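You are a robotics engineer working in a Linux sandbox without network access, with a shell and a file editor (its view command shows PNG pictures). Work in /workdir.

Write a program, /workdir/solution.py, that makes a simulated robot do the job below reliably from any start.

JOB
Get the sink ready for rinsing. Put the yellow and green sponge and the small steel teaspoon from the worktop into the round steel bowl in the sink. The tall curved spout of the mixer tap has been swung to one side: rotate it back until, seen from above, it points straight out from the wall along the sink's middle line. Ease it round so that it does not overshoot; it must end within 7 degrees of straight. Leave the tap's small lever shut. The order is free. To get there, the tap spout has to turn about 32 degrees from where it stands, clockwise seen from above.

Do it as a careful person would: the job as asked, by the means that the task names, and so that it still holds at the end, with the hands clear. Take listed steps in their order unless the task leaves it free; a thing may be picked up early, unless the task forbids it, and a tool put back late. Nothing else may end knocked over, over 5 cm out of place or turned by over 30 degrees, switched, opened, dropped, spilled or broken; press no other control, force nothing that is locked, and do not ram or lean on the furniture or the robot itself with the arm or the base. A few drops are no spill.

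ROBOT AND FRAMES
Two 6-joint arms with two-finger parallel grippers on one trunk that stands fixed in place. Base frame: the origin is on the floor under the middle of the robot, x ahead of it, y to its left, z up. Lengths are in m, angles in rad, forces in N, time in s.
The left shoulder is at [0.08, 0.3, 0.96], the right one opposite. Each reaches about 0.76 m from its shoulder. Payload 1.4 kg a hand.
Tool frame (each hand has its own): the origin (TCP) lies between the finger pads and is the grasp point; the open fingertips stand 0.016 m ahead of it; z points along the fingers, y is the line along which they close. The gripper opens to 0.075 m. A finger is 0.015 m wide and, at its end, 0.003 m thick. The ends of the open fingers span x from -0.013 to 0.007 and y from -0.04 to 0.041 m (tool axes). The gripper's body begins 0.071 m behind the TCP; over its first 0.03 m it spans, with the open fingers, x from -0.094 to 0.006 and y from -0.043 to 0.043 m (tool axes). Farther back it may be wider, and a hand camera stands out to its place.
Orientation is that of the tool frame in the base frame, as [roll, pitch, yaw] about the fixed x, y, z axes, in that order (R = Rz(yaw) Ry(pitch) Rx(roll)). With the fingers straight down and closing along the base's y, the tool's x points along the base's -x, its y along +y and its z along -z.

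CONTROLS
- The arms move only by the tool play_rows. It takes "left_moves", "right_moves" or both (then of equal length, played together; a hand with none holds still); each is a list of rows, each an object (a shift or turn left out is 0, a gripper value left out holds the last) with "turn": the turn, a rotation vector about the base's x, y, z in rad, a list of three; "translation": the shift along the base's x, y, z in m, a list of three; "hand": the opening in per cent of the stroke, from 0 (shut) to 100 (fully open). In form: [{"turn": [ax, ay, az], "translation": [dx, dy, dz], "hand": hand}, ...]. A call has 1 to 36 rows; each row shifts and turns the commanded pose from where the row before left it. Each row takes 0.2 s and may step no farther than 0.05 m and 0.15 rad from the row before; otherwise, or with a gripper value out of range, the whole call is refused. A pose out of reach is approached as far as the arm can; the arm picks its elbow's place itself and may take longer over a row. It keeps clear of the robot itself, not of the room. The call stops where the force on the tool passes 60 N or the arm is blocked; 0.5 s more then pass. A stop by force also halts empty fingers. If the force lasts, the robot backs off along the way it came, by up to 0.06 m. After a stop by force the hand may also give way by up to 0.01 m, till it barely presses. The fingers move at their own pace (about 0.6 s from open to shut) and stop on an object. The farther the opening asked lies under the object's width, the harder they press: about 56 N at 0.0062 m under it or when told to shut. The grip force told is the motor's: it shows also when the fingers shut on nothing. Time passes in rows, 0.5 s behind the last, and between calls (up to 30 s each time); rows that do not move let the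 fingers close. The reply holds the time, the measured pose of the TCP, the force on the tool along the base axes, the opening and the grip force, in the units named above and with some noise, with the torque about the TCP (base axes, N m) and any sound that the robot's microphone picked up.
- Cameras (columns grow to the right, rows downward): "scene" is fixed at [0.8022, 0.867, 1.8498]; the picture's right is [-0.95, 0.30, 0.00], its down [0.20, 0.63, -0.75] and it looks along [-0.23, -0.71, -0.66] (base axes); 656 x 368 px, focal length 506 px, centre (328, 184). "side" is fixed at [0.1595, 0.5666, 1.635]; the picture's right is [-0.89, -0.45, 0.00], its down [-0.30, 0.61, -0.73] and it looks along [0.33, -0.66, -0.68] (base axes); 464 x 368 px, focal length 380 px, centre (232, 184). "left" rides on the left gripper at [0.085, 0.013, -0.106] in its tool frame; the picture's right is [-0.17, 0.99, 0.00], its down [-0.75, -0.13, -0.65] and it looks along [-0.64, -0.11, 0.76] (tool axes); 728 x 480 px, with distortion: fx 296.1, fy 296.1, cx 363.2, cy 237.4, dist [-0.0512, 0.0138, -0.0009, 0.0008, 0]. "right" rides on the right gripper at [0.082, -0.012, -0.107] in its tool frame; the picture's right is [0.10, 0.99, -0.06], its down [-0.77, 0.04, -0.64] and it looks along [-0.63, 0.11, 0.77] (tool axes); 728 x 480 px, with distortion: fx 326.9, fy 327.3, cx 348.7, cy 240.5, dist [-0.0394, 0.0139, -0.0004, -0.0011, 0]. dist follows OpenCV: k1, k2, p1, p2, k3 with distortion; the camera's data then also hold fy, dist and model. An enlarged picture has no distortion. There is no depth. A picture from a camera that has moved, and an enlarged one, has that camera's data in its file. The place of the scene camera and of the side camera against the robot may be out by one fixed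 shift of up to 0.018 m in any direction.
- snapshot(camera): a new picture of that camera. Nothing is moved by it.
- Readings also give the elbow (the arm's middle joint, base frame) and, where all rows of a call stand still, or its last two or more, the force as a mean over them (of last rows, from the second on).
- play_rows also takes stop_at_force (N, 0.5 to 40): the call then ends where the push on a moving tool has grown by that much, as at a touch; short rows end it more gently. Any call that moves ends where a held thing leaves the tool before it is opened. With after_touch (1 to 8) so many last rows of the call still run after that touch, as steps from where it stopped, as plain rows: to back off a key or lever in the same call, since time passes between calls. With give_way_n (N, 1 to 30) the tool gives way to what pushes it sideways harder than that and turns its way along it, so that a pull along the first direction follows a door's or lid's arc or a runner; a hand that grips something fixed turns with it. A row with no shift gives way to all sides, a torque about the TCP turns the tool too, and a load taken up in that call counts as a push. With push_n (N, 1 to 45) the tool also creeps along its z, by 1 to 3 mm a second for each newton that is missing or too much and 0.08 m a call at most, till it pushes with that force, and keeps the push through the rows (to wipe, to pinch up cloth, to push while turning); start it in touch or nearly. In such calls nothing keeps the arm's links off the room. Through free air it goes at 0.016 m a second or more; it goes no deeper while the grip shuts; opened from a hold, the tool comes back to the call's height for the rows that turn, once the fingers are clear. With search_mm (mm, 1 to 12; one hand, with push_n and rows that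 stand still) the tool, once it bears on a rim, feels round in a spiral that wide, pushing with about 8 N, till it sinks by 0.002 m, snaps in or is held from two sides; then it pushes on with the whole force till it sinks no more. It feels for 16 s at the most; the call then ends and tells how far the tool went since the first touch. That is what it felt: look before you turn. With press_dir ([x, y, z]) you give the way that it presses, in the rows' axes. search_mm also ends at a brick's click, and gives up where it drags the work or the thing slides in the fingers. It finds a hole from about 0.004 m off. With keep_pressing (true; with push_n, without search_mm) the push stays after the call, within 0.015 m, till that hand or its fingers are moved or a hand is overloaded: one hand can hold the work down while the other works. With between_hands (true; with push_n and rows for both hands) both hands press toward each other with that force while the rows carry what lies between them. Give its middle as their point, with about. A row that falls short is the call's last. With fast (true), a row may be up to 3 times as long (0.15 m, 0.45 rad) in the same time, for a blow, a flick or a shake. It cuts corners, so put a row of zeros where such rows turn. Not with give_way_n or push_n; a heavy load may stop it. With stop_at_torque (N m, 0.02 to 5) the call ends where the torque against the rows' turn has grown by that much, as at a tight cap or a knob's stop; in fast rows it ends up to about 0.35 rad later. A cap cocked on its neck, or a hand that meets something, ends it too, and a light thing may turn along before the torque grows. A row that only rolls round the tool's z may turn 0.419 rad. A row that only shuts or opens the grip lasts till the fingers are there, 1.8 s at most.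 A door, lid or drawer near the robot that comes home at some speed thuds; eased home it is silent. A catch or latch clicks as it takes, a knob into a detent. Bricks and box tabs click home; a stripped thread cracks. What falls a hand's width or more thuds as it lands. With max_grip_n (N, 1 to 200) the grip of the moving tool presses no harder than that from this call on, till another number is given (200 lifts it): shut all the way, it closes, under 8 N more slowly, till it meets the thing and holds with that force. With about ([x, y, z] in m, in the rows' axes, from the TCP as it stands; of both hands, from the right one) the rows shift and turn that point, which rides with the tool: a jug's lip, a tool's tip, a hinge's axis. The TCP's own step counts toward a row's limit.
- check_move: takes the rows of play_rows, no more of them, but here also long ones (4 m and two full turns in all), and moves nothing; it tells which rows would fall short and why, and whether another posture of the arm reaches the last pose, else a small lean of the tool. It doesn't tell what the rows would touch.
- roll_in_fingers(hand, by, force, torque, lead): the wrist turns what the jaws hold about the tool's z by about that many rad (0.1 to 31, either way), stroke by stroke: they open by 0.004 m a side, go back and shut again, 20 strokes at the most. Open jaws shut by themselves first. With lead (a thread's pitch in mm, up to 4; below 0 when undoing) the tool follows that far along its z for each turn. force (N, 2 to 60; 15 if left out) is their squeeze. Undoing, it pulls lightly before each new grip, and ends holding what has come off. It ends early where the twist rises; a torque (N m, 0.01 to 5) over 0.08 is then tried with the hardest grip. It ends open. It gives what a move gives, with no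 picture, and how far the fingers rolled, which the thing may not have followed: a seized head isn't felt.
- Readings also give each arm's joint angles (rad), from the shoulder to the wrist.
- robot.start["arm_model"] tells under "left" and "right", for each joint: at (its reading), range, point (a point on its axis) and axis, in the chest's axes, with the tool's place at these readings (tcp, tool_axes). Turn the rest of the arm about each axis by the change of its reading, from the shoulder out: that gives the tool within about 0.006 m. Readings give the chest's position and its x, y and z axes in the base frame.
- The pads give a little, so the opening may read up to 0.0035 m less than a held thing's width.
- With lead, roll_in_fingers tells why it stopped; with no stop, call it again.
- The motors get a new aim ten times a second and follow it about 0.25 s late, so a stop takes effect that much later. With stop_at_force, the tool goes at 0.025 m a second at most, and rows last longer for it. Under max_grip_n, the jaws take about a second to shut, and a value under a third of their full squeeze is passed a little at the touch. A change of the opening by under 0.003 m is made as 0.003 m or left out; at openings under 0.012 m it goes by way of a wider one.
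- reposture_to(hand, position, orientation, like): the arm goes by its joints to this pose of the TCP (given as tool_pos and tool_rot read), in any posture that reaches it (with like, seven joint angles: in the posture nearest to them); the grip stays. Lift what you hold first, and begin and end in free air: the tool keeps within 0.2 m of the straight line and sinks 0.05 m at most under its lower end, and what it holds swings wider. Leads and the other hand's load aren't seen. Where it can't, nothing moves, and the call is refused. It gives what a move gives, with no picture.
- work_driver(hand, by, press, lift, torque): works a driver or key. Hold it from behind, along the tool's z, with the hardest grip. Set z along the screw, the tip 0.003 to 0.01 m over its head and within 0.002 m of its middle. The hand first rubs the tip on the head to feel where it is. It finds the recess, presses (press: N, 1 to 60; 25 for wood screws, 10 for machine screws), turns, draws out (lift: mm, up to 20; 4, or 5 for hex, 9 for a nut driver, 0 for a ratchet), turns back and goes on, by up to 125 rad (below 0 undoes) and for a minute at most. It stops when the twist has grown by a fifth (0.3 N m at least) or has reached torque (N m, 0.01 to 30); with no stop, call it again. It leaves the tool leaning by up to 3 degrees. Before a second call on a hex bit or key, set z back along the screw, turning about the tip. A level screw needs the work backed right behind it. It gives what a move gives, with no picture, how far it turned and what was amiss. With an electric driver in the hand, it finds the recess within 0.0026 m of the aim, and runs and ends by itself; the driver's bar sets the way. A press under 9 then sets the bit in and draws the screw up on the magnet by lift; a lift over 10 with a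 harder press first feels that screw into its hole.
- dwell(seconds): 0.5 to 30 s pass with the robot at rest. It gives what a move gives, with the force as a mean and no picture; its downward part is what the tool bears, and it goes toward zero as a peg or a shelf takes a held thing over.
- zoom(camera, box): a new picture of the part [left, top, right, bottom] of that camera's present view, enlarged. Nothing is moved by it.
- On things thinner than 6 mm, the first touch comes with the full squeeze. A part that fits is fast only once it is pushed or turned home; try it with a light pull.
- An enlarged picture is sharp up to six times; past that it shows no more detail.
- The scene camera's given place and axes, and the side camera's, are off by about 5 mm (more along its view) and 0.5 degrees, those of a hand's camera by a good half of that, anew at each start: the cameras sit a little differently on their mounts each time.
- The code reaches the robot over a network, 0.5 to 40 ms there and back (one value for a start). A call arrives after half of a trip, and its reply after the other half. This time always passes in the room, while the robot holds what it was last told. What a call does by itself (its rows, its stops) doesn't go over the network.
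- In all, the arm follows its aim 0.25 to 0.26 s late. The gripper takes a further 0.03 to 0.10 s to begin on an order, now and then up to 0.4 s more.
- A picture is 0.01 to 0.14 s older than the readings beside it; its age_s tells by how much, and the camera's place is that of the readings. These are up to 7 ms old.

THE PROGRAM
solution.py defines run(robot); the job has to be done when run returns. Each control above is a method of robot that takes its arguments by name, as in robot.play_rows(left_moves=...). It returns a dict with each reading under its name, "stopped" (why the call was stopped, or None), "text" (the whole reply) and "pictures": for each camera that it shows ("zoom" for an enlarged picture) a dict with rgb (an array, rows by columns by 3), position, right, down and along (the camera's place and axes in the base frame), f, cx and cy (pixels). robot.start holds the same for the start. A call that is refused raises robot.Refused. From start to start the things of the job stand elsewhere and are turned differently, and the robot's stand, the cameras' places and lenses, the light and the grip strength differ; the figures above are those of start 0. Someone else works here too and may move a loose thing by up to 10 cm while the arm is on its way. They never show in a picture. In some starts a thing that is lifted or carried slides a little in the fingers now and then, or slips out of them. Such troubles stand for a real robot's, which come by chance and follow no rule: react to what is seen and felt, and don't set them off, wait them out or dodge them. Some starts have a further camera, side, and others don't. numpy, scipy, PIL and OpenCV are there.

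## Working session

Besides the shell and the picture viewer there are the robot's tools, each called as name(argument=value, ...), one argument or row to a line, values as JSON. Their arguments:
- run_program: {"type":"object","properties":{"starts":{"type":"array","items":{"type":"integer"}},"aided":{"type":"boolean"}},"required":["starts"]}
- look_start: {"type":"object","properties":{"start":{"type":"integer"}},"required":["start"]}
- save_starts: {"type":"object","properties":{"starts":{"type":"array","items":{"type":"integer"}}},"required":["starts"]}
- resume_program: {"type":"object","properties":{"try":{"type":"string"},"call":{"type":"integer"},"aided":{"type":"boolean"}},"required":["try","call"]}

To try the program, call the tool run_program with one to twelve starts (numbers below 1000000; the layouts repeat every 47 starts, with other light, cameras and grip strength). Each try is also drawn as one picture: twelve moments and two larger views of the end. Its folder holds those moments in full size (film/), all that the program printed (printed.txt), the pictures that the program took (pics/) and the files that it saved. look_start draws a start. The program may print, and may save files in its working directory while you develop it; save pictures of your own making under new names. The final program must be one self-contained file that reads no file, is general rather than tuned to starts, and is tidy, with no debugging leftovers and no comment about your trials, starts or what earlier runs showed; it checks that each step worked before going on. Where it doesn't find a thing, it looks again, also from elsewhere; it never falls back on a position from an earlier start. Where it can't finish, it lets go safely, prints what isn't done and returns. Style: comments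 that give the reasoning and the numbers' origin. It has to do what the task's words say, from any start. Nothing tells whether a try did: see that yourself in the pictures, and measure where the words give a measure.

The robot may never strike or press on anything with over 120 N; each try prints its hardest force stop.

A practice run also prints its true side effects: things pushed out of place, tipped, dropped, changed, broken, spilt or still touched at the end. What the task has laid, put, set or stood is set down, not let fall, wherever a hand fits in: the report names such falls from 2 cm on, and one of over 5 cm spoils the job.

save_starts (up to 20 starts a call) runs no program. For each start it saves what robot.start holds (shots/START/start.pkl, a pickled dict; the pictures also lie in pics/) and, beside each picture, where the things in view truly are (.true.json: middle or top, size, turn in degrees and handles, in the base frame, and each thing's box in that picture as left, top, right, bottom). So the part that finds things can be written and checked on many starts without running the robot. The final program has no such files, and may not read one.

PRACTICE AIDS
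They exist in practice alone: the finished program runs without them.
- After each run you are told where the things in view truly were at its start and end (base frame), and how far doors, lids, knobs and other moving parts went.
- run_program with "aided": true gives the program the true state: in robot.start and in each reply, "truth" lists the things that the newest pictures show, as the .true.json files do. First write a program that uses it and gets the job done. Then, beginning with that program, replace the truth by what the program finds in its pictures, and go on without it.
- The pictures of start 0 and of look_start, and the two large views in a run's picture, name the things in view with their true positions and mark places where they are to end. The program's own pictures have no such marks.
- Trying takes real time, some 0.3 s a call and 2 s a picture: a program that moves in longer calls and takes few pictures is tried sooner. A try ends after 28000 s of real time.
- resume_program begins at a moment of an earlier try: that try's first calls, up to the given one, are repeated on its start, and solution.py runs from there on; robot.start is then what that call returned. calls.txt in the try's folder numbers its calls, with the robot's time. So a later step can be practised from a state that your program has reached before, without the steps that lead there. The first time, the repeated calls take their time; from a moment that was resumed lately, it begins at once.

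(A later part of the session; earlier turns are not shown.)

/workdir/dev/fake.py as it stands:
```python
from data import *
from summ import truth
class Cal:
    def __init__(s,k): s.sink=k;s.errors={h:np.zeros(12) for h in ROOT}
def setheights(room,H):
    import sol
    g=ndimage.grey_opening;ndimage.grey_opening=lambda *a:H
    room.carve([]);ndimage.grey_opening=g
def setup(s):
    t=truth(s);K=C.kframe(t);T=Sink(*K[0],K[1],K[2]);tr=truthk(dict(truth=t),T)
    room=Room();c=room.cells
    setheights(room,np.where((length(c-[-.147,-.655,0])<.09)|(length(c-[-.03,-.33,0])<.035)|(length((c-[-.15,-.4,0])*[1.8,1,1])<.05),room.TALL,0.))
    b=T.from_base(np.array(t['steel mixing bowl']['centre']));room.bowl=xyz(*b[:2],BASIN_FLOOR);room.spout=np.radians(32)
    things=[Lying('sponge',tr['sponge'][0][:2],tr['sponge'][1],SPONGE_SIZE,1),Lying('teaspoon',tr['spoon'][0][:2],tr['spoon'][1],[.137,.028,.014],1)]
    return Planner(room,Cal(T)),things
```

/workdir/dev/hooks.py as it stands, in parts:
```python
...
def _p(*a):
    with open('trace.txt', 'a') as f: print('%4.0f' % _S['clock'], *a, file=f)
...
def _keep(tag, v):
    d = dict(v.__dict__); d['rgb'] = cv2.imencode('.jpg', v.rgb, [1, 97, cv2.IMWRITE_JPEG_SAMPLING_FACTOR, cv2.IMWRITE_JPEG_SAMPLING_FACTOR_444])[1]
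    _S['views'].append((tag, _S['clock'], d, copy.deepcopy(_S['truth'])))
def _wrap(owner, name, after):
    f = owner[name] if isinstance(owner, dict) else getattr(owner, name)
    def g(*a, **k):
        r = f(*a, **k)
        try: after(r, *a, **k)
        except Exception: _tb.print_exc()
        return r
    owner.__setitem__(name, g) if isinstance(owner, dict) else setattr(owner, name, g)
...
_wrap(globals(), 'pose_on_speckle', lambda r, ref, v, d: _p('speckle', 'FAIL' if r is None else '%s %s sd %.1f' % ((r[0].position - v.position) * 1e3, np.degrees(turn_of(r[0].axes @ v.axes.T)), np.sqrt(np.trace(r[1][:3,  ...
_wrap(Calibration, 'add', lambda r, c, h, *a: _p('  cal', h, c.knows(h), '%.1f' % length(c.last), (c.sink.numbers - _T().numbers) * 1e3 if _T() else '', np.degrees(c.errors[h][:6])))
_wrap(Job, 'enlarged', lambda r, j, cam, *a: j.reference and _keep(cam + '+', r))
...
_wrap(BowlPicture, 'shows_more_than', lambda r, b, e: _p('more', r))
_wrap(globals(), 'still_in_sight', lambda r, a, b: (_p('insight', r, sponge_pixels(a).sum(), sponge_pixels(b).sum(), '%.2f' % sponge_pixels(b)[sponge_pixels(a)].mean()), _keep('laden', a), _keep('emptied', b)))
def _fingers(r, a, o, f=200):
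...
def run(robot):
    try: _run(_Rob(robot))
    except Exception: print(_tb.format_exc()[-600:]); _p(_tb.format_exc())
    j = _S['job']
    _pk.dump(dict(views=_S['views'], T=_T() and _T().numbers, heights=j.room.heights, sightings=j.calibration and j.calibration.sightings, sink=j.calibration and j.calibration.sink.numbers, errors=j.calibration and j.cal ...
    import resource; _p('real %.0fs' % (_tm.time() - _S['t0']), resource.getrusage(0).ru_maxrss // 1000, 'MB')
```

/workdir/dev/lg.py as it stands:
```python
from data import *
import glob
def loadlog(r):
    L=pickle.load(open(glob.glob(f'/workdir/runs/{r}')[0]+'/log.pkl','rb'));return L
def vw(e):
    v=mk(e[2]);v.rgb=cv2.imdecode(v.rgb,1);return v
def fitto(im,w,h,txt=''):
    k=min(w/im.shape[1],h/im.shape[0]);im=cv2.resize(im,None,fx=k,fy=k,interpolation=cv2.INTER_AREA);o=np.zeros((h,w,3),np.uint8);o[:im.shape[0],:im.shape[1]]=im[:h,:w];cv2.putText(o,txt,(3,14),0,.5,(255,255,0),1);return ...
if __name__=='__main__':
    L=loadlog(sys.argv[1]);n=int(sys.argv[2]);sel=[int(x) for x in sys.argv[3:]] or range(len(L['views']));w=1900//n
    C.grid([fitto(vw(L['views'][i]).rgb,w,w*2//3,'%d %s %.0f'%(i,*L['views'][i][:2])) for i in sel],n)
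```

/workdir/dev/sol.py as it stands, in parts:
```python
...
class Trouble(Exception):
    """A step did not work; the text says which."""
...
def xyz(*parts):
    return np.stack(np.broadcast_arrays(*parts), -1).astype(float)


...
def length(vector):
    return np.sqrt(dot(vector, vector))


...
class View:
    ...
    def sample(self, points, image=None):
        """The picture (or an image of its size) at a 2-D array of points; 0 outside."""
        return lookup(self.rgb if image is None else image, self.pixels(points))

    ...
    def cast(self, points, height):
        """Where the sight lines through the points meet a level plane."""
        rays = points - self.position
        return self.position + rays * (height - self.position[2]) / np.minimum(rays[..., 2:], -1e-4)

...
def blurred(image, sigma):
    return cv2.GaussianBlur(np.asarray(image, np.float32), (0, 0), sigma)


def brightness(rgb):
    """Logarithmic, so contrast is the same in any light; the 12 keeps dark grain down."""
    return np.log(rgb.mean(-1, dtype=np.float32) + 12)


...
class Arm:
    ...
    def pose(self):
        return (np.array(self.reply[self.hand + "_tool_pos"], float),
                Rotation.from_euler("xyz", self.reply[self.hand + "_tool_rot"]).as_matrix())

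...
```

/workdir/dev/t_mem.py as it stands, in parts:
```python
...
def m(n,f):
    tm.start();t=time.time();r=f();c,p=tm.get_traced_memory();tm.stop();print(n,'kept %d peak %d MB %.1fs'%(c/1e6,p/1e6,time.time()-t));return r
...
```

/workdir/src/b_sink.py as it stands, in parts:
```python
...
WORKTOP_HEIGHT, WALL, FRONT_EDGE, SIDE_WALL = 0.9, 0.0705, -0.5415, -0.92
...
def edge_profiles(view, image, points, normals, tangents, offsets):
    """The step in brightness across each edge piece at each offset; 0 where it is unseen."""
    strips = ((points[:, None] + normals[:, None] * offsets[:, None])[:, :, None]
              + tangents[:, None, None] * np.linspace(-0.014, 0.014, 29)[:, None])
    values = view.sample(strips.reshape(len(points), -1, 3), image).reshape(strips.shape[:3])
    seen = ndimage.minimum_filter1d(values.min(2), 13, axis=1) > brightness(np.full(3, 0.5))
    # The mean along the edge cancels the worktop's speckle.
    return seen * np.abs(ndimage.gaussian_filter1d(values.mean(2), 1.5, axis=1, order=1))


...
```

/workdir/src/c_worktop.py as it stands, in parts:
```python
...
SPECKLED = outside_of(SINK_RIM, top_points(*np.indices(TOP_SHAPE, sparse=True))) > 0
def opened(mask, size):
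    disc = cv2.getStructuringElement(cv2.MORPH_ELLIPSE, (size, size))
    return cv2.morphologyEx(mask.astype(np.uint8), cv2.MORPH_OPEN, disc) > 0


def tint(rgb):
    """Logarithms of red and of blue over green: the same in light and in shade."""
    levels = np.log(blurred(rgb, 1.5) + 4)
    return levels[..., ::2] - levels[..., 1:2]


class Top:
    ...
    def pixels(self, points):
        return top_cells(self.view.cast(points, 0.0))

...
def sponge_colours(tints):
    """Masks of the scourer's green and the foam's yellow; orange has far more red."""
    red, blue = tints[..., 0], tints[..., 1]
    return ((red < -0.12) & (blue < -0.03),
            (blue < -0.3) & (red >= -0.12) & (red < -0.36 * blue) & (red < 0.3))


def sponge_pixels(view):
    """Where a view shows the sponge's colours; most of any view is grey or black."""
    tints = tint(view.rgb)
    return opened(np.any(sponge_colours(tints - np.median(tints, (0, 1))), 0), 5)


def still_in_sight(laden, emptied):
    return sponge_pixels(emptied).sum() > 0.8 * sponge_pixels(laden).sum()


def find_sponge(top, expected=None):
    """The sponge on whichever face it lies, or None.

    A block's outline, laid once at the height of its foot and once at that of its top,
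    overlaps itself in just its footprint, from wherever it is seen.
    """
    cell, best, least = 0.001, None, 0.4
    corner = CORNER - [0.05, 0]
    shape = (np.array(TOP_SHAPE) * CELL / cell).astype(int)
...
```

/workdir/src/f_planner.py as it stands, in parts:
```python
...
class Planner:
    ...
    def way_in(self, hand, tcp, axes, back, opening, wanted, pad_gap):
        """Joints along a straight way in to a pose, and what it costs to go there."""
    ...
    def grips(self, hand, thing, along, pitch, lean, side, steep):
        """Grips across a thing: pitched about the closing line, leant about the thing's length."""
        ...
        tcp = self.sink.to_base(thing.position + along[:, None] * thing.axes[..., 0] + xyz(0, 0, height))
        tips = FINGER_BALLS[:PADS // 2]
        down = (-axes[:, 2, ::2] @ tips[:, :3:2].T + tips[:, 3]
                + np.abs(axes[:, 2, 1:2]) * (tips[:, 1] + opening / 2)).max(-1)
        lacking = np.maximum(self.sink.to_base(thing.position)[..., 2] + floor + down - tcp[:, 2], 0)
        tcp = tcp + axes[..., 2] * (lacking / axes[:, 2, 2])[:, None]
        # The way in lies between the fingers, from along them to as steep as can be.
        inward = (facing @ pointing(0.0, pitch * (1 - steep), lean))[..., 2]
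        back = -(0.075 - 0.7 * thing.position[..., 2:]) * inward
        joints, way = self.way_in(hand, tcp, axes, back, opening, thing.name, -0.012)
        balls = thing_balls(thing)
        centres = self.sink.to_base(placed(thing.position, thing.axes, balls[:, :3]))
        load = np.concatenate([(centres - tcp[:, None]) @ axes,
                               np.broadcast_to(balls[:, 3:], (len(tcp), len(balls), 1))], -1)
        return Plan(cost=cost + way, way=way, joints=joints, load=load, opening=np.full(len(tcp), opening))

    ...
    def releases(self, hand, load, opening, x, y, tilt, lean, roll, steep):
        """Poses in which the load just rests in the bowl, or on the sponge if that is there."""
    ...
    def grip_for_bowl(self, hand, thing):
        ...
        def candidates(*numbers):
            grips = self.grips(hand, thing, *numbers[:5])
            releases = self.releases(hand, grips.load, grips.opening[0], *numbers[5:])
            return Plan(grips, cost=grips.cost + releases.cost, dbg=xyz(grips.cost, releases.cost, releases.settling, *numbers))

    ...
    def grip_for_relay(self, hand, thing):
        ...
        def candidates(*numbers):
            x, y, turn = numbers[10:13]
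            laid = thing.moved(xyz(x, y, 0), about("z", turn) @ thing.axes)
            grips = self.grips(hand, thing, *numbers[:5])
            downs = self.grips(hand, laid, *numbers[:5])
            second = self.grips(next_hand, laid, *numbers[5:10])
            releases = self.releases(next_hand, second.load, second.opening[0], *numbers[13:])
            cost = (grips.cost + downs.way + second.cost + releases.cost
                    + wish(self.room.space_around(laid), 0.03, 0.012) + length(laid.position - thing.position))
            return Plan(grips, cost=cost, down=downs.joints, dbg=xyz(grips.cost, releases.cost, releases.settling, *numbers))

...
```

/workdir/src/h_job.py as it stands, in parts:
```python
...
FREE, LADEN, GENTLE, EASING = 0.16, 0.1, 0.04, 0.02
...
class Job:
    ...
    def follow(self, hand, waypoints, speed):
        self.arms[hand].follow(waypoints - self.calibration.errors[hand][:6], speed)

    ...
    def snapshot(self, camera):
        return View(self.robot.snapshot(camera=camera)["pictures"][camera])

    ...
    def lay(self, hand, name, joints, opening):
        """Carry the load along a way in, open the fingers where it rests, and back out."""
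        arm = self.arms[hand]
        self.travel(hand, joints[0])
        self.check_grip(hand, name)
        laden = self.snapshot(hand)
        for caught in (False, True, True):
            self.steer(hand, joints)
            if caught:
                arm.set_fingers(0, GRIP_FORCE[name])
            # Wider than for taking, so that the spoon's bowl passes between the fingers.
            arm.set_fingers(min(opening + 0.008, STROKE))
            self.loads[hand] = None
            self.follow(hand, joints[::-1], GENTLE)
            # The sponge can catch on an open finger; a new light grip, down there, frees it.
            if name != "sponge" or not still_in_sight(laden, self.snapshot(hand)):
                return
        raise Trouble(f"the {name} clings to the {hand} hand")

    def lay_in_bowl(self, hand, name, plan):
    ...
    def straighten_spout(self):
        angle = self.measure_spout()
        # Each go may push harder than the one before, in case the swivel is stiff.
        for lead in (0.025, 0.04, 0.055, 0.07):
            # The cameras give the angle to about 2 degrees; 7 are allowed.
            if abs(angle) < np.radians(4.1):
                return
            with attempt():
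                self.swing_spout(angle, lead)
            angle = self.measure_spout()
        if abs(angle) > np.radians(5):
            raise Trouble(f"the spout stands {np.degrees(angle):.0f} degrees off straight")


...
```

```bash
cd /workdir; sed -n 1,74p src/c_worktop.py; echo ...; sed -n 125,283p src/c_worktop.py; cat src/d_calibration.py src/e_room.py
```

```text
# ------------------------------------------------- the worktop, sponge and teaspoon

# Top views cover the worktop with 0.6 mm cells, about a quarter of a speck's size.
CELL, CORNER, TOP_SHAPE = 0.0006, np.array([FRONT_EDGE, SIDE_WALL]), (1020, 2300)
SPONGE_SIZE, SPOON_SIZE = np.array([0.0895, 0.06, 0.031]), np.array([0.137, 0.028, 0.014])
# The teaspoon as it lies, x toward its bowl: the handle as (x, height, half width), and
# the bowl's rim as (x of its middle, height, half length, half width).
SPOON_HANDLE = np.array([[-0.068, 0.0025, 0.003], [-0.056, 0.002, 0.0047], [-0.02, 0.0075, 0.0037],
                         [0.01, 0.013, 0.0025], [0.023, 0.0125, 0.0022]])
SPOON_BOWL = (0.046, 0.0115, 0.0225, 0.014)


def top_cells(points):
    """Column and row of points in a top view."""
    return ((points[..., :2] - CORNER) / CELL)[..., ::-1]


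def top_points(rows, columns):
    return xyz(CORNER[0] + CELL * rows, CORNER[1] + CELL * columns, 0)


SPECKLED = outside_of(SINK_RIM, top_points(*np.indices(TOP_SHAPE, sparse=True))) > 0


def opened(mask, size):
    disc = cv2.getStructuringElement(cv2.MORPH_ELLIPSE, (size, size))
    return cv2.morphologyEx(mask.astype(np.uint8), cv2.MORPH_OPEN, disc) > 0


def tint(rgb):
    """Logarithms of red and of blue over green: the same in light and in shade."""
    levels = np.log(blurred(rgb, 1.5) + 4)
    return levels[..., ::2] - levels[..., 1:2]


class Top:
    """A view laid flat on the worktop, with the cells where it shows bare speckle."""

    def __init__(self, view):
        self.view = view
        rgb = view.from_above(CORNER, TOP_SHAPE, CELL)
        self.seen = cv2.erode(rgb.max(-1), np.ones((9, 9))) > 0
        self.level = brightness(rgb)
        self.speckle = blurred(self.level, 1) - blurred(self.level, 8)
        self.slope = gradient(blurred(self.level, 1.2))
        # Speckle changes in every direction, an edge in one only: take the weakest.
        xx, xy, yy = (blurred(self.slope[..., i] * self.slope[..., j], 5)
                      for i, j in ((0, 0), (0, 1), (1, 1)))
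        grain = np.sqrt(np.maximum((xx + yy) / 2 - np.hypot((xx - yy) / 2, xy), 0))
        rough = opened(self.seen & SPECKLED & (grain > 0.006), 31)
        if not rough.any():
            rough = np.ones(TOP_SHAPE, bool)
        self.grain = max(float(np.median(grain[rough])), 0.006)
        self.tint = tint(rgb)
        self.cast = np.median(self.tint[rough], 0)
        self.tint -= self.cast
        # Print on labels is grainy too, but coloured, harsher, or under 2 cm across. So is the
        # camera's noise on black things, which are darker than the worktop in any shade.
        shade = blurred(self.level, 3) - np.median(self.level[rough])
        self.bare = opened(self.seen & SPECKLED & (length(blurred(self.tint, 3)) < 0.2)
                           & (shade > -0.75) & (shade < 0.45)
                           & (grain > 0.42 * self.grain) & (grain < 2.8 * self.grain), 31)

    def pixels(self, points):
        return top_cells(self.view.cast(points, 0.0))

    def shows_bare(self, points):
        """Whether the sight lines through a 2-D array of points end on bare worktop."""
        return lookup(self.bare.view(np.uint8), self.pixels(points)) > 0


class Lying:
    """A thing on the worktop: the middle of its footprint, and axes with x along it."""

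...

    green, yellow = colours(0.0)
    foot = outline(green, yellow)
    for size, rarity in ((SPONGE_SIZE, 0), (SPONGE_SIZE[[0, 2, 1]], 0.15)):
        upper_green, upper_yellow = colours(size[2])
        footprints = (foot & outline(upper_green, upper_yellow)).astype(np.uint8)
        for contour in cv2.findContours(footprints, cv2.RETR_EXTERNAL, cv2.CHAIN_APPROX_NONE)[0]:
            area = cv2.contourArea(contour) * cell ** 2 / (0.95 * size[0] * size[1])
            if not 0.5 < area < 1.5:
                continue
            corners = corner + cell * cv2.boxPoints(cv2.minAreaRect(contour))[:, ::-1]
            sides = np.array(sorted(np.diff(corners[:3], axis=0), key=length, reverse=True))
            inside = cv2.fillPoly(np.zeros(shape, np.uint8), [contour], 1) > 0
            # The soap bottle has the same green, but no yellow.
            plain = (yellow | upper_yellow)[inside].mean() < 0.03
            misfit = (np.abs(length(sides) / size[:2] - 1).sum() + abs(area - 1)
                      + rarity + 0.2 * plain)
            if misfit < least and outside_of(BASIN, corners.mean(0)) > 0:
                # Its two ends are alike: keep the one that counted as the front before.
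                ahead = -sides[0] if expected and sides[0] @ expected.axes[:2, 0] < 0 else sides[0]
                best = Lying("sponge", corners.mean(0), np.arctan2(*ahead[::-1]), size, 1 - misfit)
                least = misfit
    return best


def unevenness(along, across):
    """From 0 to 1, by a picture's slopes along and across a line. Streaks that run with the
    line, as reflections in a handle do, count little."""
    return np.minimum(np.abs(along) / np.sqrt(1 + (0.35 * across) ** 2), 1)


def smooth_bars(top, allowed):
    """Places and headings of the bars, as large as a spoon's handle, that are the smoothest
    along their length compared with the speckle on both sides of them."""
    def halved(image):
        return cv2.resize(image, None, fx=0.5, fy=0.5, interpolation=cv2.INTER_AREA)

    x, y = 2 * CELL * np.mgrid[-25:26, -25:26]
    slope_y, slope_x = cv2.split(top.slope / top.grain)
    best = headings = np.zeros(np.array(TOP_SHAPE) // 2, np.float32)
    for heading in np.radians(np.arange(0, 180, 4), dtype=np.float32):
        cos, sin = np.cos(heading), np.sin(heading)
        change = unevenness(slope_x * cos + slope_y * sin, slope_y * cos - slope_x * sin)
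        bar = (np.abs(x * cos + y * sin) < 0.028) * np.exp(-((y * cos - x * sin) / 0.0018) ** 2)
        inside, beside = (cv2.filter2D(halved(image), -1, bar / bar.sum())
                          for image in (change, change * top.bare))
        flank = np.rint(0.012 / (2 * CELL) * np.array([-sin, cos])).astype(int)
        contrast = np.minimum(np.roll(beside, flank, (0, 1)), np.roll(beside, -flank, (0, 1))) - inside
        headings, best = np.where(contrast > best, heading, headings), np.maximum(best, contrast)
    best = best * allowed[::2, ::2]
    for _ in range(12):
        _, contrast, _, (column, row) = cv2.minMaxLoc(best)
        if contrast > 0.15:
            yield top_points(2 * row + 0.5, 2 * column + 0.5), float(headings[row, column])
        cv2.circle(best, (column, row), 25, 0, -1)


def spoon_likeness(top, poses):
    """How much a view looks like the spoon at each pose (x, y, yaw); about 0.9 for the spoon."""
    places, axes = xyz(*poses.T[:2], 0), about("z", poses[:, 2])

    def slopes(points, tangents):
        """The picture's slope along and across the tangents, in units of the speckle's."""
        pixels, along = traced(top, placed(places, axes, points), tangents @ flipped(axes))
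        slope = lookup(top.slope, pixels) / top.grain
        return dot(slope, along), dot(slope, along[..., ::-1] * [1, -1])

    def roughness(points, tangents):
        return unevenness(*slopes(points, tangents)).mean(-1)

    def edge(points, tangents):
        along, across = slopes(points, tangents)
        return ((across ** 2 - along ** 2) / (across ** 2 + along ** 2 + 1)).mean(-1)

    def levels(points):
        return lookup(top.level, top.pixels(placed(places, axes, points)))

    def lanes(y):
        return np.vstack([xyz(x, y, z), xyz(x, -y, z)])

    x = np.arange(-0.063, 0.019, 0.0015)
    z, half = (np.interp(x, SPOON_HANDLE[:, 0], SPOON_HANDLE[:, i]) for i in (1, 2))
    lengthwise = np.tile(unit(np.gradient(xyz(x, 0, z), axis=0)), (2, 1))
    middle, radii = xyz(SPOON_BOWL[0], 0, SPOON_BOWL[1]), xyz(*SPOON_BOWL[2:], 0)
    spokes = ring(60)
    hollow = levels(np.vstack([middle + share * radii * spokes[::2] for share in (0.3, 0.55, 0.8)]))
    surround = spokes * [0.088, 0.032, 0]
    worktop = np.median(levels(surround), -1)
    beyond_end = combinations(np.arange(-0.086, -0.07, 0.0015), [-0.002, 0, 0.002], [0])
    shape = (roughness(lanes(half + 0.006), lengthwise) - roughness(lanes(0.4 * half), lengthwise)
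             + 0.4 * edge(lanes(half), lengthwise)
             + 0.6 * edge(middle + radii * spokes, unit(radii * np.cross(UP, spokes)))
             - 0.4 * np.maximum(0.7 - roughness(beyond_end, lengthwise[:1]), 0))
    # The kettle's cord and the soap's nozzle have a like shape. But the spoon lies amid bare
    # worktop, is about as bright as that, and its hollow mirrors both lamps and shade.
    doubts = (0.6 * (1 - top.shows_bare(placed(places, axes, surround)).mean(-1))
              + 1.2 * np.maximum(np.median(levels(lanes(0.4 * half)), -1) - worktop - 0.25, 0)
              + 0.4 * np.maximum(np.abs(np.median(hollow, -1) - worktop) - 0.3, 0)
              + 1.5 * np.maximum(0.2 - hollow.std(-1), 0))
    return shape - doubts


def find_spoon(top, expected=None):
    """The teaspoon, right of the sink or before it, or None."""
    def score(poses):
        # Where another picture has just shown it, a poorer likeness is enough.
        known = expected and length(poses[:, :2] - expected.position[:2]) < 0.012
        return spoon_likeness(top, poses) + (0 if known is None else 0.15 * known)

    # The far corner, out of the arms' reach, holds only the kettle's cord.
    sideways = top_points(0, np.arange(TOP_SHAPE[1]))[:, 1]
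    allowed = (top.seen & SPECKLED & (length(blurred(top.tint, 4)) < 0.3)
               & (sideways > SIDE_WALL + 0.17) & (sideways < 0.2))
    starts = [[*expected.position[:2], turn_of(expected.axes)[2]]] if expected else []
    for bar, heading in smooth_bars(top, allowed):
        # The handle slopes, so an oblique view turns it by up to 0.3 rad. Either end may be the bowl.
        turns = heading + np.arange(-0.3, 0.31, 0.04)
        ahead, aside, yaw = combinations(np.arange(-0.009, 0.052, 0.003), [-0.002, 0, 0.002],
                                         np.r_[turns, turns + np.pi]).T
        places = placed(top.view.cast(bar, 0.007), about("z", yaw), xyz(ahead, aside, 0)[:, None])
        poses = np.column_stack([places[:, 0, :2], yaw])
        starts.append(poses[score(poses).argmax()])
    best, most = None, 0.55
    for start in starts:
        pose, likeness = best_on_grids(score, start, [0.002, 0.002, 0.03], 3)
        if likeness > most:
            best, most = Lying("teaspoon", pose[:2], pose[2], SPOON_SIZE, likeness), likeness
    return best


FINDERS = {"sponge": find_sponge, "teaspoon": find_spoon}


class BowlPicture:
    """What a view shows through the bowl's mouth, in cells of 1 mm."""
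    CELLS = xyz(*0.001 * np.mgrid[-120:121, -120:121], BOWL_WALL[-1, 1])
    INSIDE = length(CELLS[..., :2]) < BOWL_WALL[-2, 0] - 0.008

    def __init__(self, top, bowl):
        rgb = top.view.sample(bowl + self.CELLS, blurred(top.view.rgb, 1))
        self.level = brightness(rgb) - blurred(brightness(rgb), 15)
        green, yellow = sponge_colours(tint(rgb) - top.cast)
        # The steel mirrors the sponge's colours, so the scourer's green marks its place best.
        self.colours = [opened(mask & self.INSIDE, 7) for mask in (green, yellow)]
        # The sponge's corners rest on the curved wall, so its top is some 4 cm over the basin's floor.
        self.sight_lines = top.view.cast(bowl + self.CELLS, BASIN_FLOOR + 0.04) - bowl

    def sponge(self, empty):
        """Where the sponge lies from the bowl's middle: 6 cm² of a colour that the empty bowl
        did not show, a ninth of its face. None if it is not there."""
        for now, before in zip(self.colours, empty.colours):
            if np.sum(now & ~before) > 600:
                return self.sight_lines[now & ~before].mean(0)
        return None

    def shows_more_than(self, before):
        """Whether 1 cm² differs by a fifth from all that was within 3 mm of it before."""
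        darkest, brightest = (extreme(before.level, np.ones((7, 7))) for extreme in (cv2.erode, cv2.dilate))
        return np.sum(self.INSIDE & ((self.level < darkest - 0.2) | (self.level > brightest + 0.2))) > 100
# ------------------------------------------------------- where the hands truly are

def match_speckle(reference, view, search, least):
    """Points of the worktop and the pixels where a view shows them, found by sliding 3 cm
    patches of it over the reference by up to search cells."""
    half = 24
    rgb = view.from_above(CORNER, TOP_SHAPE, CELL)
    level = brightness(rgb)
    speckle = blurred(level, 1) - blurred(level, 8)
    padded = np.pad(np.clip(reference.speckle, -0.3, 0.3), search)
    cells = combinations(*(np.arange(half, size - half, half) for size in TOP_SHAPE))
    spots = top_points(*cells.T)
    # Specks 2 to 3 mm across need 0.3 pixels a millimetre, foreshortening included.
    detail = view.pixels_per_metre(spots) * unit(view.position - spots)[:, 2]
    points, pixels = [], []
    for index in np.flatnonzero((detail > 300) & view.shows(spots)):
        row, column = cells[index]
        patch = np.s_[row - half:row + half, column - half:column + half]
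        if np.median(np.abs(speckle[patch])) < 0.012 or rgb[patch].max(-1).min() == 0:
            continue
        window = padded[row - half:row + half + 2 * search, column - half:column + half + 2 * search]
        likeness = cv2.matchTemplate(window, speckle[patch], cv2.TM_CCOEFF_NORMED)
        _, best, _, (x, y) = cv2.minMaxLoc(likeness)
        if best > least and 0 < min(x, y) and max(x, y) < 2 * search:
            before, peak, after = xyz(likeness[y - 1:y + 2, x], likeness[y, x - 1:x + 2])
            between = (before - after) / np.minimum(2 * (before - 2 * peak + after), -1e-6)
            points.append(top_points(*cells[index] + [y, x] + between - search))
            pixels.append(view.pixels(spots[index]))
    return np.array(points), np.array(pixels)


def pose_on_speckle(reference, view, doubt):
    """The view posed by the speckle, and the covariance of its shift and turn; or None."""
    given = view

    def posed(change):
        return given.posed(given.position + change[:3], turned(change[3:]) @ given.axes)

    change = np.zeros(6)
    # A wrong pose warps the patches, so the first round has to accept a poorer likeness.
    for search, least, tolerance in ((int(doubt / CELL), 0.42, 0.002), (14, 0.5, 0.0015),
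                                     (5, 0.55, 0.001)):
        points, pixels = match_speckle(reference, view, search, least)
        if len(points) < 15:
            return None
        _, agree = cv2.findHomography(pixels, points[:, :2].copy(), cv2.RANSAC, tolerance,
                                      maxIters=20000)
        if agree is None or agree.sum() < 15:
            return None
        points, pixels = points[agree[:, 0] > 0], pixels[agree[:, 0] > 0]
        # The weak pull toward the given pose (3 cm, 0.1 rad) steadies a narrow set of points.
        fit = least_squares(lambda guess: np.r_[(posed(guess).pixels(points) - pixels).ravel(),
                                                guess[:3] / 0.03, guess[3:] / 0.1], change)
        change, view = fit.x, posed(fit.x)
    return view, np.linalg.inv(fit.jac.T @ fit.jac) * 0.5 ** 2


class Calibration:
    """Where the sink stands, and by how much each arm's readings are off.

    The fingertips lie several degrees from where they are read, and nearly all of that
    is a fixed offset in each joint. Each hand picture that is posed on the speckle is
    one measurement of those offsets, of the camera's mount and of the sink's place.
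    """
    # Expected errors: six joints, then the hand camera's shift and turn on its mount.
    ARM_SPREAD = np.r_[np.radians([0.7, 0.7, 0.7, 3, 1.5, 2.5]), [0.002] * 3, [0.005] * 3]
    # What fixed offsets leave unexplained in one picture: play, sag, and the top view's warp.
    PLAY = np.diag([0.001] * 3 + [0.004] * 3) ** 2

    def __init__(self, given, fitted):
        self.given, self.fitted = given, fitted
        self.sink = self.first_sink = sink_under(given, fitted)
        self.errors = {hand: np.zeros(12) for hand in ROOT}
        self.sightings = []

    def knows(self, hand):
        return sum(sighting[0] == hand for sighting in self.sightings)

    @staticmethod
    def camera(sink, errors, hand, read, mount):
        posture = Posture(hand, read + errors[:6])
        return (sink.from_base(posture.tcp + posture.axes @ (mount[0] + errors[6:9])),
                sink.axes.T @ posture.axes @ turned(errors[9:]) @ mount[1])

    def add(self, hand, read, mount, view, covariance):
        weights = np.linalg.inv(np.linalg.cholesky(covariance + self.PLAY))
        sightings = self.sightings + [(hand, read, mount, view.position, view.axes, weights)]

        def unpacked(guess):
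            return Sink(*guess[:5]), dict(zip(ROOT, guess[5:].reshape(2, 12) * self.ARM_SPREAD))

        def misses(guess):
            sink, errors = unpacked(guess)
            # The scene camera is good to 8 mm and 0.4 degrees; the robot stands within 1 cm.
            rows = [guess[5:], (sink.to_base(self.fitted.position) - self.given.position) / 0.008,
                    [(guess[3] - self.first_sink.numbers[3]) / 0.007,
                     (guess[2] - WORKTOP_HEIGHT * sink.scale) / 0.008]]
            for arm, joints, bracket, position, axes, weight in sightings:
                place, frame = self.camera(sink, errors[arm], arm, joints, bracket)
                rows.append(weight @ np.r_[place - position, turn_of(frame @ axes.T)])
            return np.concatenate(rows)

        start = np.r_[self.sink.numbers, np.ravel(list(self.errors.values()) / self.ARM_SPREAD)]
        fit = least_squares(misses, start, x_scale="jac")
        self.last = fit.fun[-6:]
        # A picture six times its expected error off was matched wrongly, or taken in motion.
        if length(fit.fun[-6:]) < 6:
            self.sightings = sightings
            self.sink, self.errors = unpacked(fit.x)
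# ----------------------------------------------------- the robot and the room as solids

# Balls (x, y, z, radius) in the tool frame, from the gripper's stated sizes and its
# pictures. A finger is a wedge that widens toward -x; its y counts from its pad.
FINGER_BALLS = np.array([
    [-0.002, 0.001, 0.0135, 0.0025], [0.004, 0.001, 0.0135, 0.0025],
    [0.002, 0.004, 0.0, 0.004], [-0.014, 0.004, 0.0, 0.004],
    [-0.001, 0.007, -0.02, 0.007], [-0.03, 0.007, -0.02, 0.007],
    [-0.004, 0.01, -0.04, 0.01], [-0.046, 0.01, -0.04, 0.01],
    [-0.006, 0.012, -0.059, 0.012], [-0.043, 0.012, -0.059, 0.012], [-0.08, 0.012, -0.064, 0.012]])
BODY_BALLS = np.vstack([
    combinations([-0.083, -0.056, -0.03, -0.003], [-0.034, 0.034], [-0.075], [0.013]),  # plate
    combinations([-0.083, -0.003], [-0.011, 0.011], [-0.075], [0.013]),
    [[-0.082, 0, -0.095, 0.017]],
    combinations([-0.044], [0], [-0.1, -0.125, -0.15, -0.175], [0.031]),                # motor
    combinations([0.0, 0.02, 0.04, 0.06], [0], [-0.12], [0.012]),                       # stalk
    [[0.09, 0, -0.119, 0.026]]])                                                        # camera
# The first balls of an arm are those of its pads, the last those of its upper arm.
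PADS, UPPER_BALLS = 8, 8
# The arms stand on a beam, given as its front, half width and top in the base frame.
BEAM = (0.115, 0.4, 0.895)


def arm_balls(posture, opening):
    """Centres in the base frame and radii of the balls that stand for an arm."""
    finger = FINGER_BALLS + [0, opening / 2, 0, 0]
    gripper = np.vstack([np.stack([finger, finger * [1, -1, 1, 1]], 1).reshape(-1, 4), BODY_BALLS])
    links = [(posture.swing - back * posture.swing_axis, 0.037) for back in (0.03, 0.06)]
    links += [(posture.wrist - back * posture.forearm, 0.04) for back in (0, 0.05, 0.1, 0.15)]
    links += [(posture.wrist - back * posture.forearm, 0.045) for back in (0.2, 0.245)]
    links += [(posture.elbow + share * (posture.shoulder - posture.elbow), 0.048)
              for share in (0, 0.25, 0.5, 0.75, 1)] + [(posture.shoulder - 0.04 * UP, 0.048)]
    centres = np.concatenate([placed(posture.tcp, posture.axes, gripper[:, :3]),
                              np.stack([centre for centre, _ in links], -2)], -2)
    return centres, np.r_[gripper[:, 3], [radius for _, radius in links]]


def thing_balls(thing):
    """Balls (x, y, z, radius) that stand for a thing, in its own frame."""
    if thing.name == "teaspoon":
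        # Its bowl may roll to any side in the grip.
        return np.array([[-0.065, 0, 0.003, 0.003], [-0.03, 0, 0.006, 0.004],
                         [0.005, 0, 0.012, 0.003], [0.046, 0, 0.01, 0.01], [0.064, 0, 0.011, 0.005]])
    x, y, z = thing.size / 2 - 0.005
    return combinations([-x, 0, x], [-y, y], [0.005, 0.005 + 2 * z], [0.005])


def segment_distance(points, start, end):
    offsets, span = points - start, np.subtract(end, start)
    share = np.clip(dot(offsets, span) / dot(span, span), 0, 1)
    return length(offsets - share[..., None] * span)


class Room:
    """What the arms have to keep off, in the sink's frame."""
    STEP = 0.008
    # Whatever is over 9 cm high counts as high as the spray bottle, the highest thing there.
    LOW, TALL = 0.09, 0.28

    def __init__(self):
        self.cells = xyz(np.arange(FRONT_EDGE - 0.1, WALL, self.STEP)[:, None],
                         np.arange(SIDE_WALL, -0.15, self.STEP)[None], 0)
        self.field = self.bowl = self.spout = None
        # The things that lie on the worktop, and the top of the sponge once it is in the bowl.
        self.lying, self.bed = {}, None

    def carve(self, tops):
        """Map the worktop anew: nothing stands where a sight line runs to bare speckle, or to
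        the sponge, which is kept track of by itself."""
        heights = self.TALL * ((self.cells[..., 0] > FRONT_EDGE + 0.012)
                               & (self.cells[..., 1] < -SINK_RIM[2] - 0.012))
        sponge = self.lying.get("sponge")
        for top in tops:
            # The bare cells spill some 3 mm over the edges of things.
            bare = cv2.erode(opened(top.bare, 45).view(np.uint8), np.ones((9, 9)))
            for z in np.arange(0, self.LOW, self.STEP):
                points = self.cells + z * UP
                free = lookup(bare, top.pixels(points)) > 0
                for level in np.linspace(0, sponge.size[2], 4) if sponge else ():
                    spots = (top.view.cast(points, level) - sponge.position) @ sponge.axes
                    free |= (np.abs(spots[..., :2]) < sponge.size[:2] / 2 + 0.012).all(-1)
                heights[free] = np.minimum(heights[free], z)
        # Slivers under 2 cm wide or high are glare, cord or spoon, and in nobody's way.
        self.heights = heights = ndimage.grey_opening(heights, 3)
        levels = np.arange(0, self.TALL + 0.1, self.STEP)
        solid = (levels < heights[..., None]) & (heights[..., None] > 0.02)
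        solid[-1, 0] = True
        # Triggers and nozzles overhang a bottle's foot by up to 3 cm.
        overhang = np.interp(levels, [0.11, 0.15], [0, 0.03])
        self.field = (ndimage.distance_transform_edt(~solid, self.STEP) - self.STEP / 2 - overhang
                      - ndimage.distance_transform_edt(solid, self.STEP))

    def from_worktop(self, points):
        x, z = points[..., 0], points[..., 2]
        beside = np.maximum(-outside_of(BASIN, points), FRONT_EDGE - x)
        return np.minimum(corner_distance(beside, z - RIM_HEIGHT), z - BASIN_FLOOR)

    def from_bowl(self, points):
        section = xyz(length((points - self.bowl)[..., :2]), points[..., 2] - self.bowl[2])
        return np.min([segment_distance(section, *piece)
                       for piece in zip(BOWL_WALL[:-1], BOWL_WALL[1:])], 0)

    def from_spout(self, points, angle):
        """The spout alone; angle may be an array that matches the points."""
        x, y, z = np.moveaxis(points, -1, 0)
        out, side = -x * np.cos(angle) - y * np.sin(angle), y * np.cos(angle) - x * np.sin(angle)
        bow = np.hypot(out - SPOUT_REACH / 2, np.maximum(z - SPOUT_BEND, 0)) - SPOUT_REACH / 2
        under = np.maximum(SPOUT_MOUTH - z, 0) * (out > SPOUT_REACH / 2)
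        return np.sqrt(bow ** 2 + side ** 2 + under ** 2) - SPOUT_RADIUS

    def from_others(self, points):
        """Walls, the tap's body and lever, and all that stands on the worktop."""
        x, y, z = np.moveaxis(points, -1, 0)
        cells = np.moveaxis((points - self.cells[0, 0]) / self.STEP, -1, 0)
        # Nothing is needed left of the sink, so all of it counts as high as the dish rack.
        rack = corner_distance(np.maximum(0.3 - y, FRONT_EDGE + 0.06 - x), z - 0.13)
        return np.min([WALL - x, y - SIDE_WALL, rack,
                       segment_distance(points, (0, -0.03, 0), (0, -0.04, 0.12)) - 0.055,
                       ndimage.map_coordinates(self.field, cells, order=1, mode="nearest")], 0)

    def from_lying(self, points, wanted):
        """The sponge and the spoon on the worktop, but for the wanted one."""
        gaps = np.ones(points.shape[:-1])
        for thing in self.lying.values():
            if thing.name != wanted:
                outside = np.abs((points - thing.position) @ thing.axes) - thing.size * [0.5, 0.5, 1]
                gaps = np.minimum(gaps, corner_distance(
                    corner_distance(outside[..., 0], outside[..., 1]), outside[..., 2]))
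        return gaps

    def space_around(self, thing):
        """How far a lying thing is from the worktop's edges and from all else on it."""
        spots = placed(thing.position, thing.axes, thing_balls(thing)[:, :3])
        return np.min([spots[..., 0] - FRONT_EDGE, outside_of(SINK_RIM, spots),
                       self.from_others(spots), self.from_lying(spots, thing.name)], 0).min(-1)
```

```bash
cd /workdir; cp -r src dev/src_bak_0320; python - <<'E'
import re
def sub(f, a, b):
    s=open('src/'+f).read(); assert s.count(a)==1,(f,a,s.count(a)); open('src/'+f,'w').write(s.replace(a,b))
# parallax test
s=open('src/c_worktop.py').read()
i=s.index('def sponge_pixels'); j=s.index('def find_sponge')
s=s[:i]+'''def sponge_rides_along(earlier, later, tcp):
    """Whether two pictures of a retreating hand show the sponge at one place ahead of its TCP.
    One that is left behind shrinks and shifts, so that half of it or less still coincides."""
    ahead = int(later.pixels(tcp)[1])
    # Most of any picture is grey or black, so its median is the camera's colour cast.
    first, second = (np.array([opened(mask[:ahead], 9)
                               for mask in sponge_colours(tints - np.median(tints, (0, 1)))])
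                     for tints in (tint(earlier.rgb), tint(later.rgb)))
    return np.sum(first & second) > 0.7 * first.sum()


'''+s[j:]
open('src/c_worktop.py','w').write(s)
sub('h_job.py','''        laden = self.snapshot(hand)
''','')
sub('h_job.py','''            self.follow(hand, joints[::-1], GENTLE)
            # The sponge can catch on an open finger; a new light grip, down there, frees it.
            if name != "sponge" or not still_in_sight(laden, self.snapshot(hand)):
                return
        raise Trouble(f"the {name} clings to the {hand} hand")
''','''            if self.leaves_behind(hand, name, joints[::-1]):
                return
        raise Trouble(f"the {name} clings to the {hand} hand")

    def leaves_behind(self, hand, name, way_out):
        """Back out with open fingers, and tell whether the thing stayed where it was laid."""
        if name != "sponge":
            self.follow(hand, way_out, GENTLE)
            return True
        self.follow(hand, way_out[:2], GENTLE)
        earlier = self.snapshot(hand)
        self.follow(hand, way_out[2:], GENTLE)
        return not sponge_rides_along(earlier, self.snapshot(hand), self.arms[hand].pose[0])
''')
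sub('h_job.py','''            if caught:
''','''            if caught:
                # The sponge can catch on an open finger; a new light grip, down here, frees it.
''')
sub('h_job.py','(0.025, 0.04, 0.055, 0.07)','(0.035, 0.05, 0.06, 0.07)')
# memory
sub('b_sink.py','''    strips = ((points[:, None] + normals[:, None] * offsets[:, None])[:, :, None]
              + tangents[:, None, None] * np.linspace(-0.014, 0.014, 29)[:, None])
    values = view.sample(strips.reshape(len(points), -1, 3), image).reshape(strips.shape[:3])
''','''    along = np.linspace(-0.014, 0.014, 29)[:, None]
    values = np.array([view.sample(point + normal * offsets[:, None, None] + tangent * along, image)
                       for point, normal, tangent in zip(points, normals, tangents)])
''')
sub('c_worktop.py','''        self.speckle = blurred(self.level, 1) - blurred(self.level, 8)
''','')
sub('c_worktop.py','''        self.seen = cv2.erode(rgb.max(-1), np.ones((9, 9))) > 0
''','''        seen = SPECKLED & (cv2.erode(rgb.max(-1), np.ones((9, 9))) > 0)
''')
sub('c_worktop.py','opened(self.seen & SPECKLED & (grain > 0.006), 31)','opened(seen & (grain > 0.006), 31)')
sub('c_worktop.py','''        self.tint = tint(rgb)
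        self.cast = np.median(self.tint[rough], 0)
        self.tint -= self.cast
''','''        tints = tint(rgb)
        self.cast = np.median(tints[rough], 0)
        tints -= self.cast
        self.grey = seen & (length(blurred(tints, 4)) < 0.3)
''')
sub('c_worktop.py','''        self.bare = opened(self.seen & SPECKLED & (length(blurred(self.tint, 3)) < 0.2)
                           & (shade > -0.75) & (shade < 0.45)
''','''        self.bare = opened(seen & (length(blurred(tints, 3)) < 0.2) & (shade > -0.75) & (shade < 0.45)
''')
sub('c_worktop.py','''    allowed = (top.seen & SPECKLED & (length(blurred(top.tint, 4)) < 0.3)
               & (sideways > SIDE_WALL + 0.17) & (sideways < 0.2))
''','''    allowed = top.grey & (sideways > SIDE_WALL + 0.17) & (sideways < 0.2)
''')
sub('d_calibration.py','''    level = brightness(rgb)
    speckle = blurred(level, 1) - blurred(level, 8)
    padded = np.pad(np.clip(reference.speckle, -0.3, 0.3), search)
''','''    known, speckle = (blurred(level, 1) - blurred(level, 8)
                      for level in (reference.level, brightness(rgb)))
    padded = np.pad(np.clip(known, -0.3, 0.3), search)
''')
# leftovers
sub('d_calibration.py','''        self.last = fit.fun[-6:]
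''','')
sub('e_room.py','self.heights = heights = ','heights = ')
sub('f_planner.py','cost=grips.cost + releases.cost, dbg=xyz(grips.cost, releases.cost, releases.settling, *numbers))','cost=grips.cost + releases.cost)')
sub('f_planner.py','down=downs.joints, dbg=xyz(grips.cost, releases.cost, releases.settling, *numbers))','down=downs.joints)')
sub('f_planner.py','''        back = -(0.075 - 0.7 * thing.position[..., 2:]) * inward
        joints, way = self.way_in(hand, tcp, axes, back, opening, thing.name, -0.012)
''','''        joints, way = self.way_in(hand, tcp, axes, -0.075 * inward, opening, thing.name, -0.012)
''')
h=open('dev/hooks.py').read()
h=h.replace("'%.1f' % length(c.last), ","").replace("heights=j.room.heights, ","")
i=h.index("_wrap(globals(), 'still_in_sight'"); j=h.index('\n',i)
h=h[:i]+'''def _rides(r, a, b, tcp):
    n = int(b.pixels(tcp)[1])
    f, s = (np.array([opened(m[:n], 9) for m in sponge_colours(t - np.median(t, (0, 1)))]) for t in (tint(a.rgb), tint(b.rgb)))
    _p('insight', r, f.sum(), s.sum(), '%.2f' % ((f & s).sum() / max(f.sum(), 1))); _keep('laden', a); _keep('emptied', b)
_wrap(globals(), 'sponge_rides_along', _rides)'''+h[j:]
open('dev/hooks.py','w').write(h)
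E
grep -n "\.seen\|\.tint\|\.speckle\|dbg" src/*.py; bash dev/mk.sh; cat dev/t_mem.py | head -30; cat dev/lint.py
```

```text
undefined set() set() unused set() long [798, 799, 1095, 1096, 1146, 1192, 1205, 1233, 1261, 1265, 1660, 1675]
1975 ../solution.py
from fake import *
from lg import loadlog,vw
import tracemalloc as tm
def m(n,f):
    tm.start();t=time.time();r=f();c,p=tm.get_traced_memory();tm.stop();print(n,'kept %d peak %d MB %.1fs'%(c/1e6,p/1e6,time.time()-t));return r
L=loadlog('016_start12');V=L['views'];print([(e[0],vw(e).rgb.shape[:2]) for e in V if e[0] in('ref','right+','left+')][:8])
ref=vw(V[0]);top=m('Top',lambda:Top(ref));m('fit',lambda:fit_camera(ref));m('bowl',lambda:find_bowl(ref));m('spout',lambda:find_spout([(ref,.012)]))
m('sponge',lambda:find_sponge(top));m('spoon',lambda:find_spoon(top));h=vw([e for e in V if e[0]=='left'][0]);m('speckle',lambda:pose_on_speckle(top,h,.02));m('bowlh',lambda:find_bowl(h,.016))
r=Room();m('carve',lambda:r.carve([top]))
P,th=setup(12);p=m('grip',lambda:P.grip_for_bowl('left',th[1]));m('relay',lambda:P.grip_for_relay('right',th[1]));m('sweep',lambda:P.sweep('left',.5,0));q=P.release('left',p.load,.026)
m('path',lambda:P.path('left',p.joints[0],q.joints[0],.01,p.load,.025))
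import ast,builtins,sys,collections
src=open('/workdir/dev/sol.py').read();t=ast.parse(src)
N=list(ast.walk(t))
st={n.id for n in N if isinstance(n,ast.Name) and not isinstance(n.ctx,ast.Load)}|{n.name for n in N if isinstance(n,(ast.FunctionDef,ast.ClassDef,ast.ExceptHandler))}|{n.arg for n in N if isinstance(n,ast.arg)}|{(a.asname or a.name) for n in N if isinstance(n,(ast.Import,ast.ImportFrom)) for a in n.names}
ld={n.id for n in N if isinstance(n,ast.Name) and isinstance(n.ctx,ast.Load)};al={n.attr for n in N if isinstance(n,ast.Attribute) and isinstance(n.ctx,ast.Load)}
at={n.attr for n in N if isinstance(n,ast.Attribute) and isinstance(n.ctx,ast.Store)}
own={n.attr for n in N if isinstance(n,ast.Attribute) and ast.unparse(n.value) in('self','job','arm','self.room','room','planner','self.planner','self.calibration','self.arms[hand]')}
print('undefined',ld-st-set(dir(builtins)),own-at-st,'unused',(st|at)-ld-al-{'_','__init__','__getattr__','run',None},'long',[i+1 for i,l in enumerate(src.split('\n')) if len(l)>104][:12])
```

```bash
cd /workdir/dev; python t_mem.py 2>&1 | tail -14; (for i in $(seq 1 200); do echo "$(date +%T) $(free -m | awk 'NR==2{print $3,$7}')"; sleep 15; done > /tmp/mem.log 2>&1 &) ; sleep 1; cat /tmp/mem.log
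```

```text
[('ref', (1900, 2426)), ('right+', (899, 2481)), ('right+', (902, 2516)), ('right+', (899, 2460)), ('left+', (846, 2018)), ('right+', (899, 2477)), ('left+', (842, 2015)), ('left+', (709, 733))]
Top kept 32 peak 145 MB 0.4s
fit kept 0 peak 38 MB 0.8s
bowl kept 0 peak 221 MB 0.6s
spout kept 0 peak 147 MB 1.9s
sponge kept 0 peak 28 MB 0.1s
spoon kept 0 peak 89 MB 3.4s
speckle kept 0 peak 45 MB 0.9s
bowlh kept 0 peak 14 MB 1.3s
carve kept 3 peak 26 MB 0.1s
grip kept 0 peak 19 MB 1.8s
relay kept 0 peak 19 MB 5.7s
sweep kept 0 peak 37 MB 1.1s
path kept 0 peak 126 MB 2.1s
03:17:54 433 3551
```

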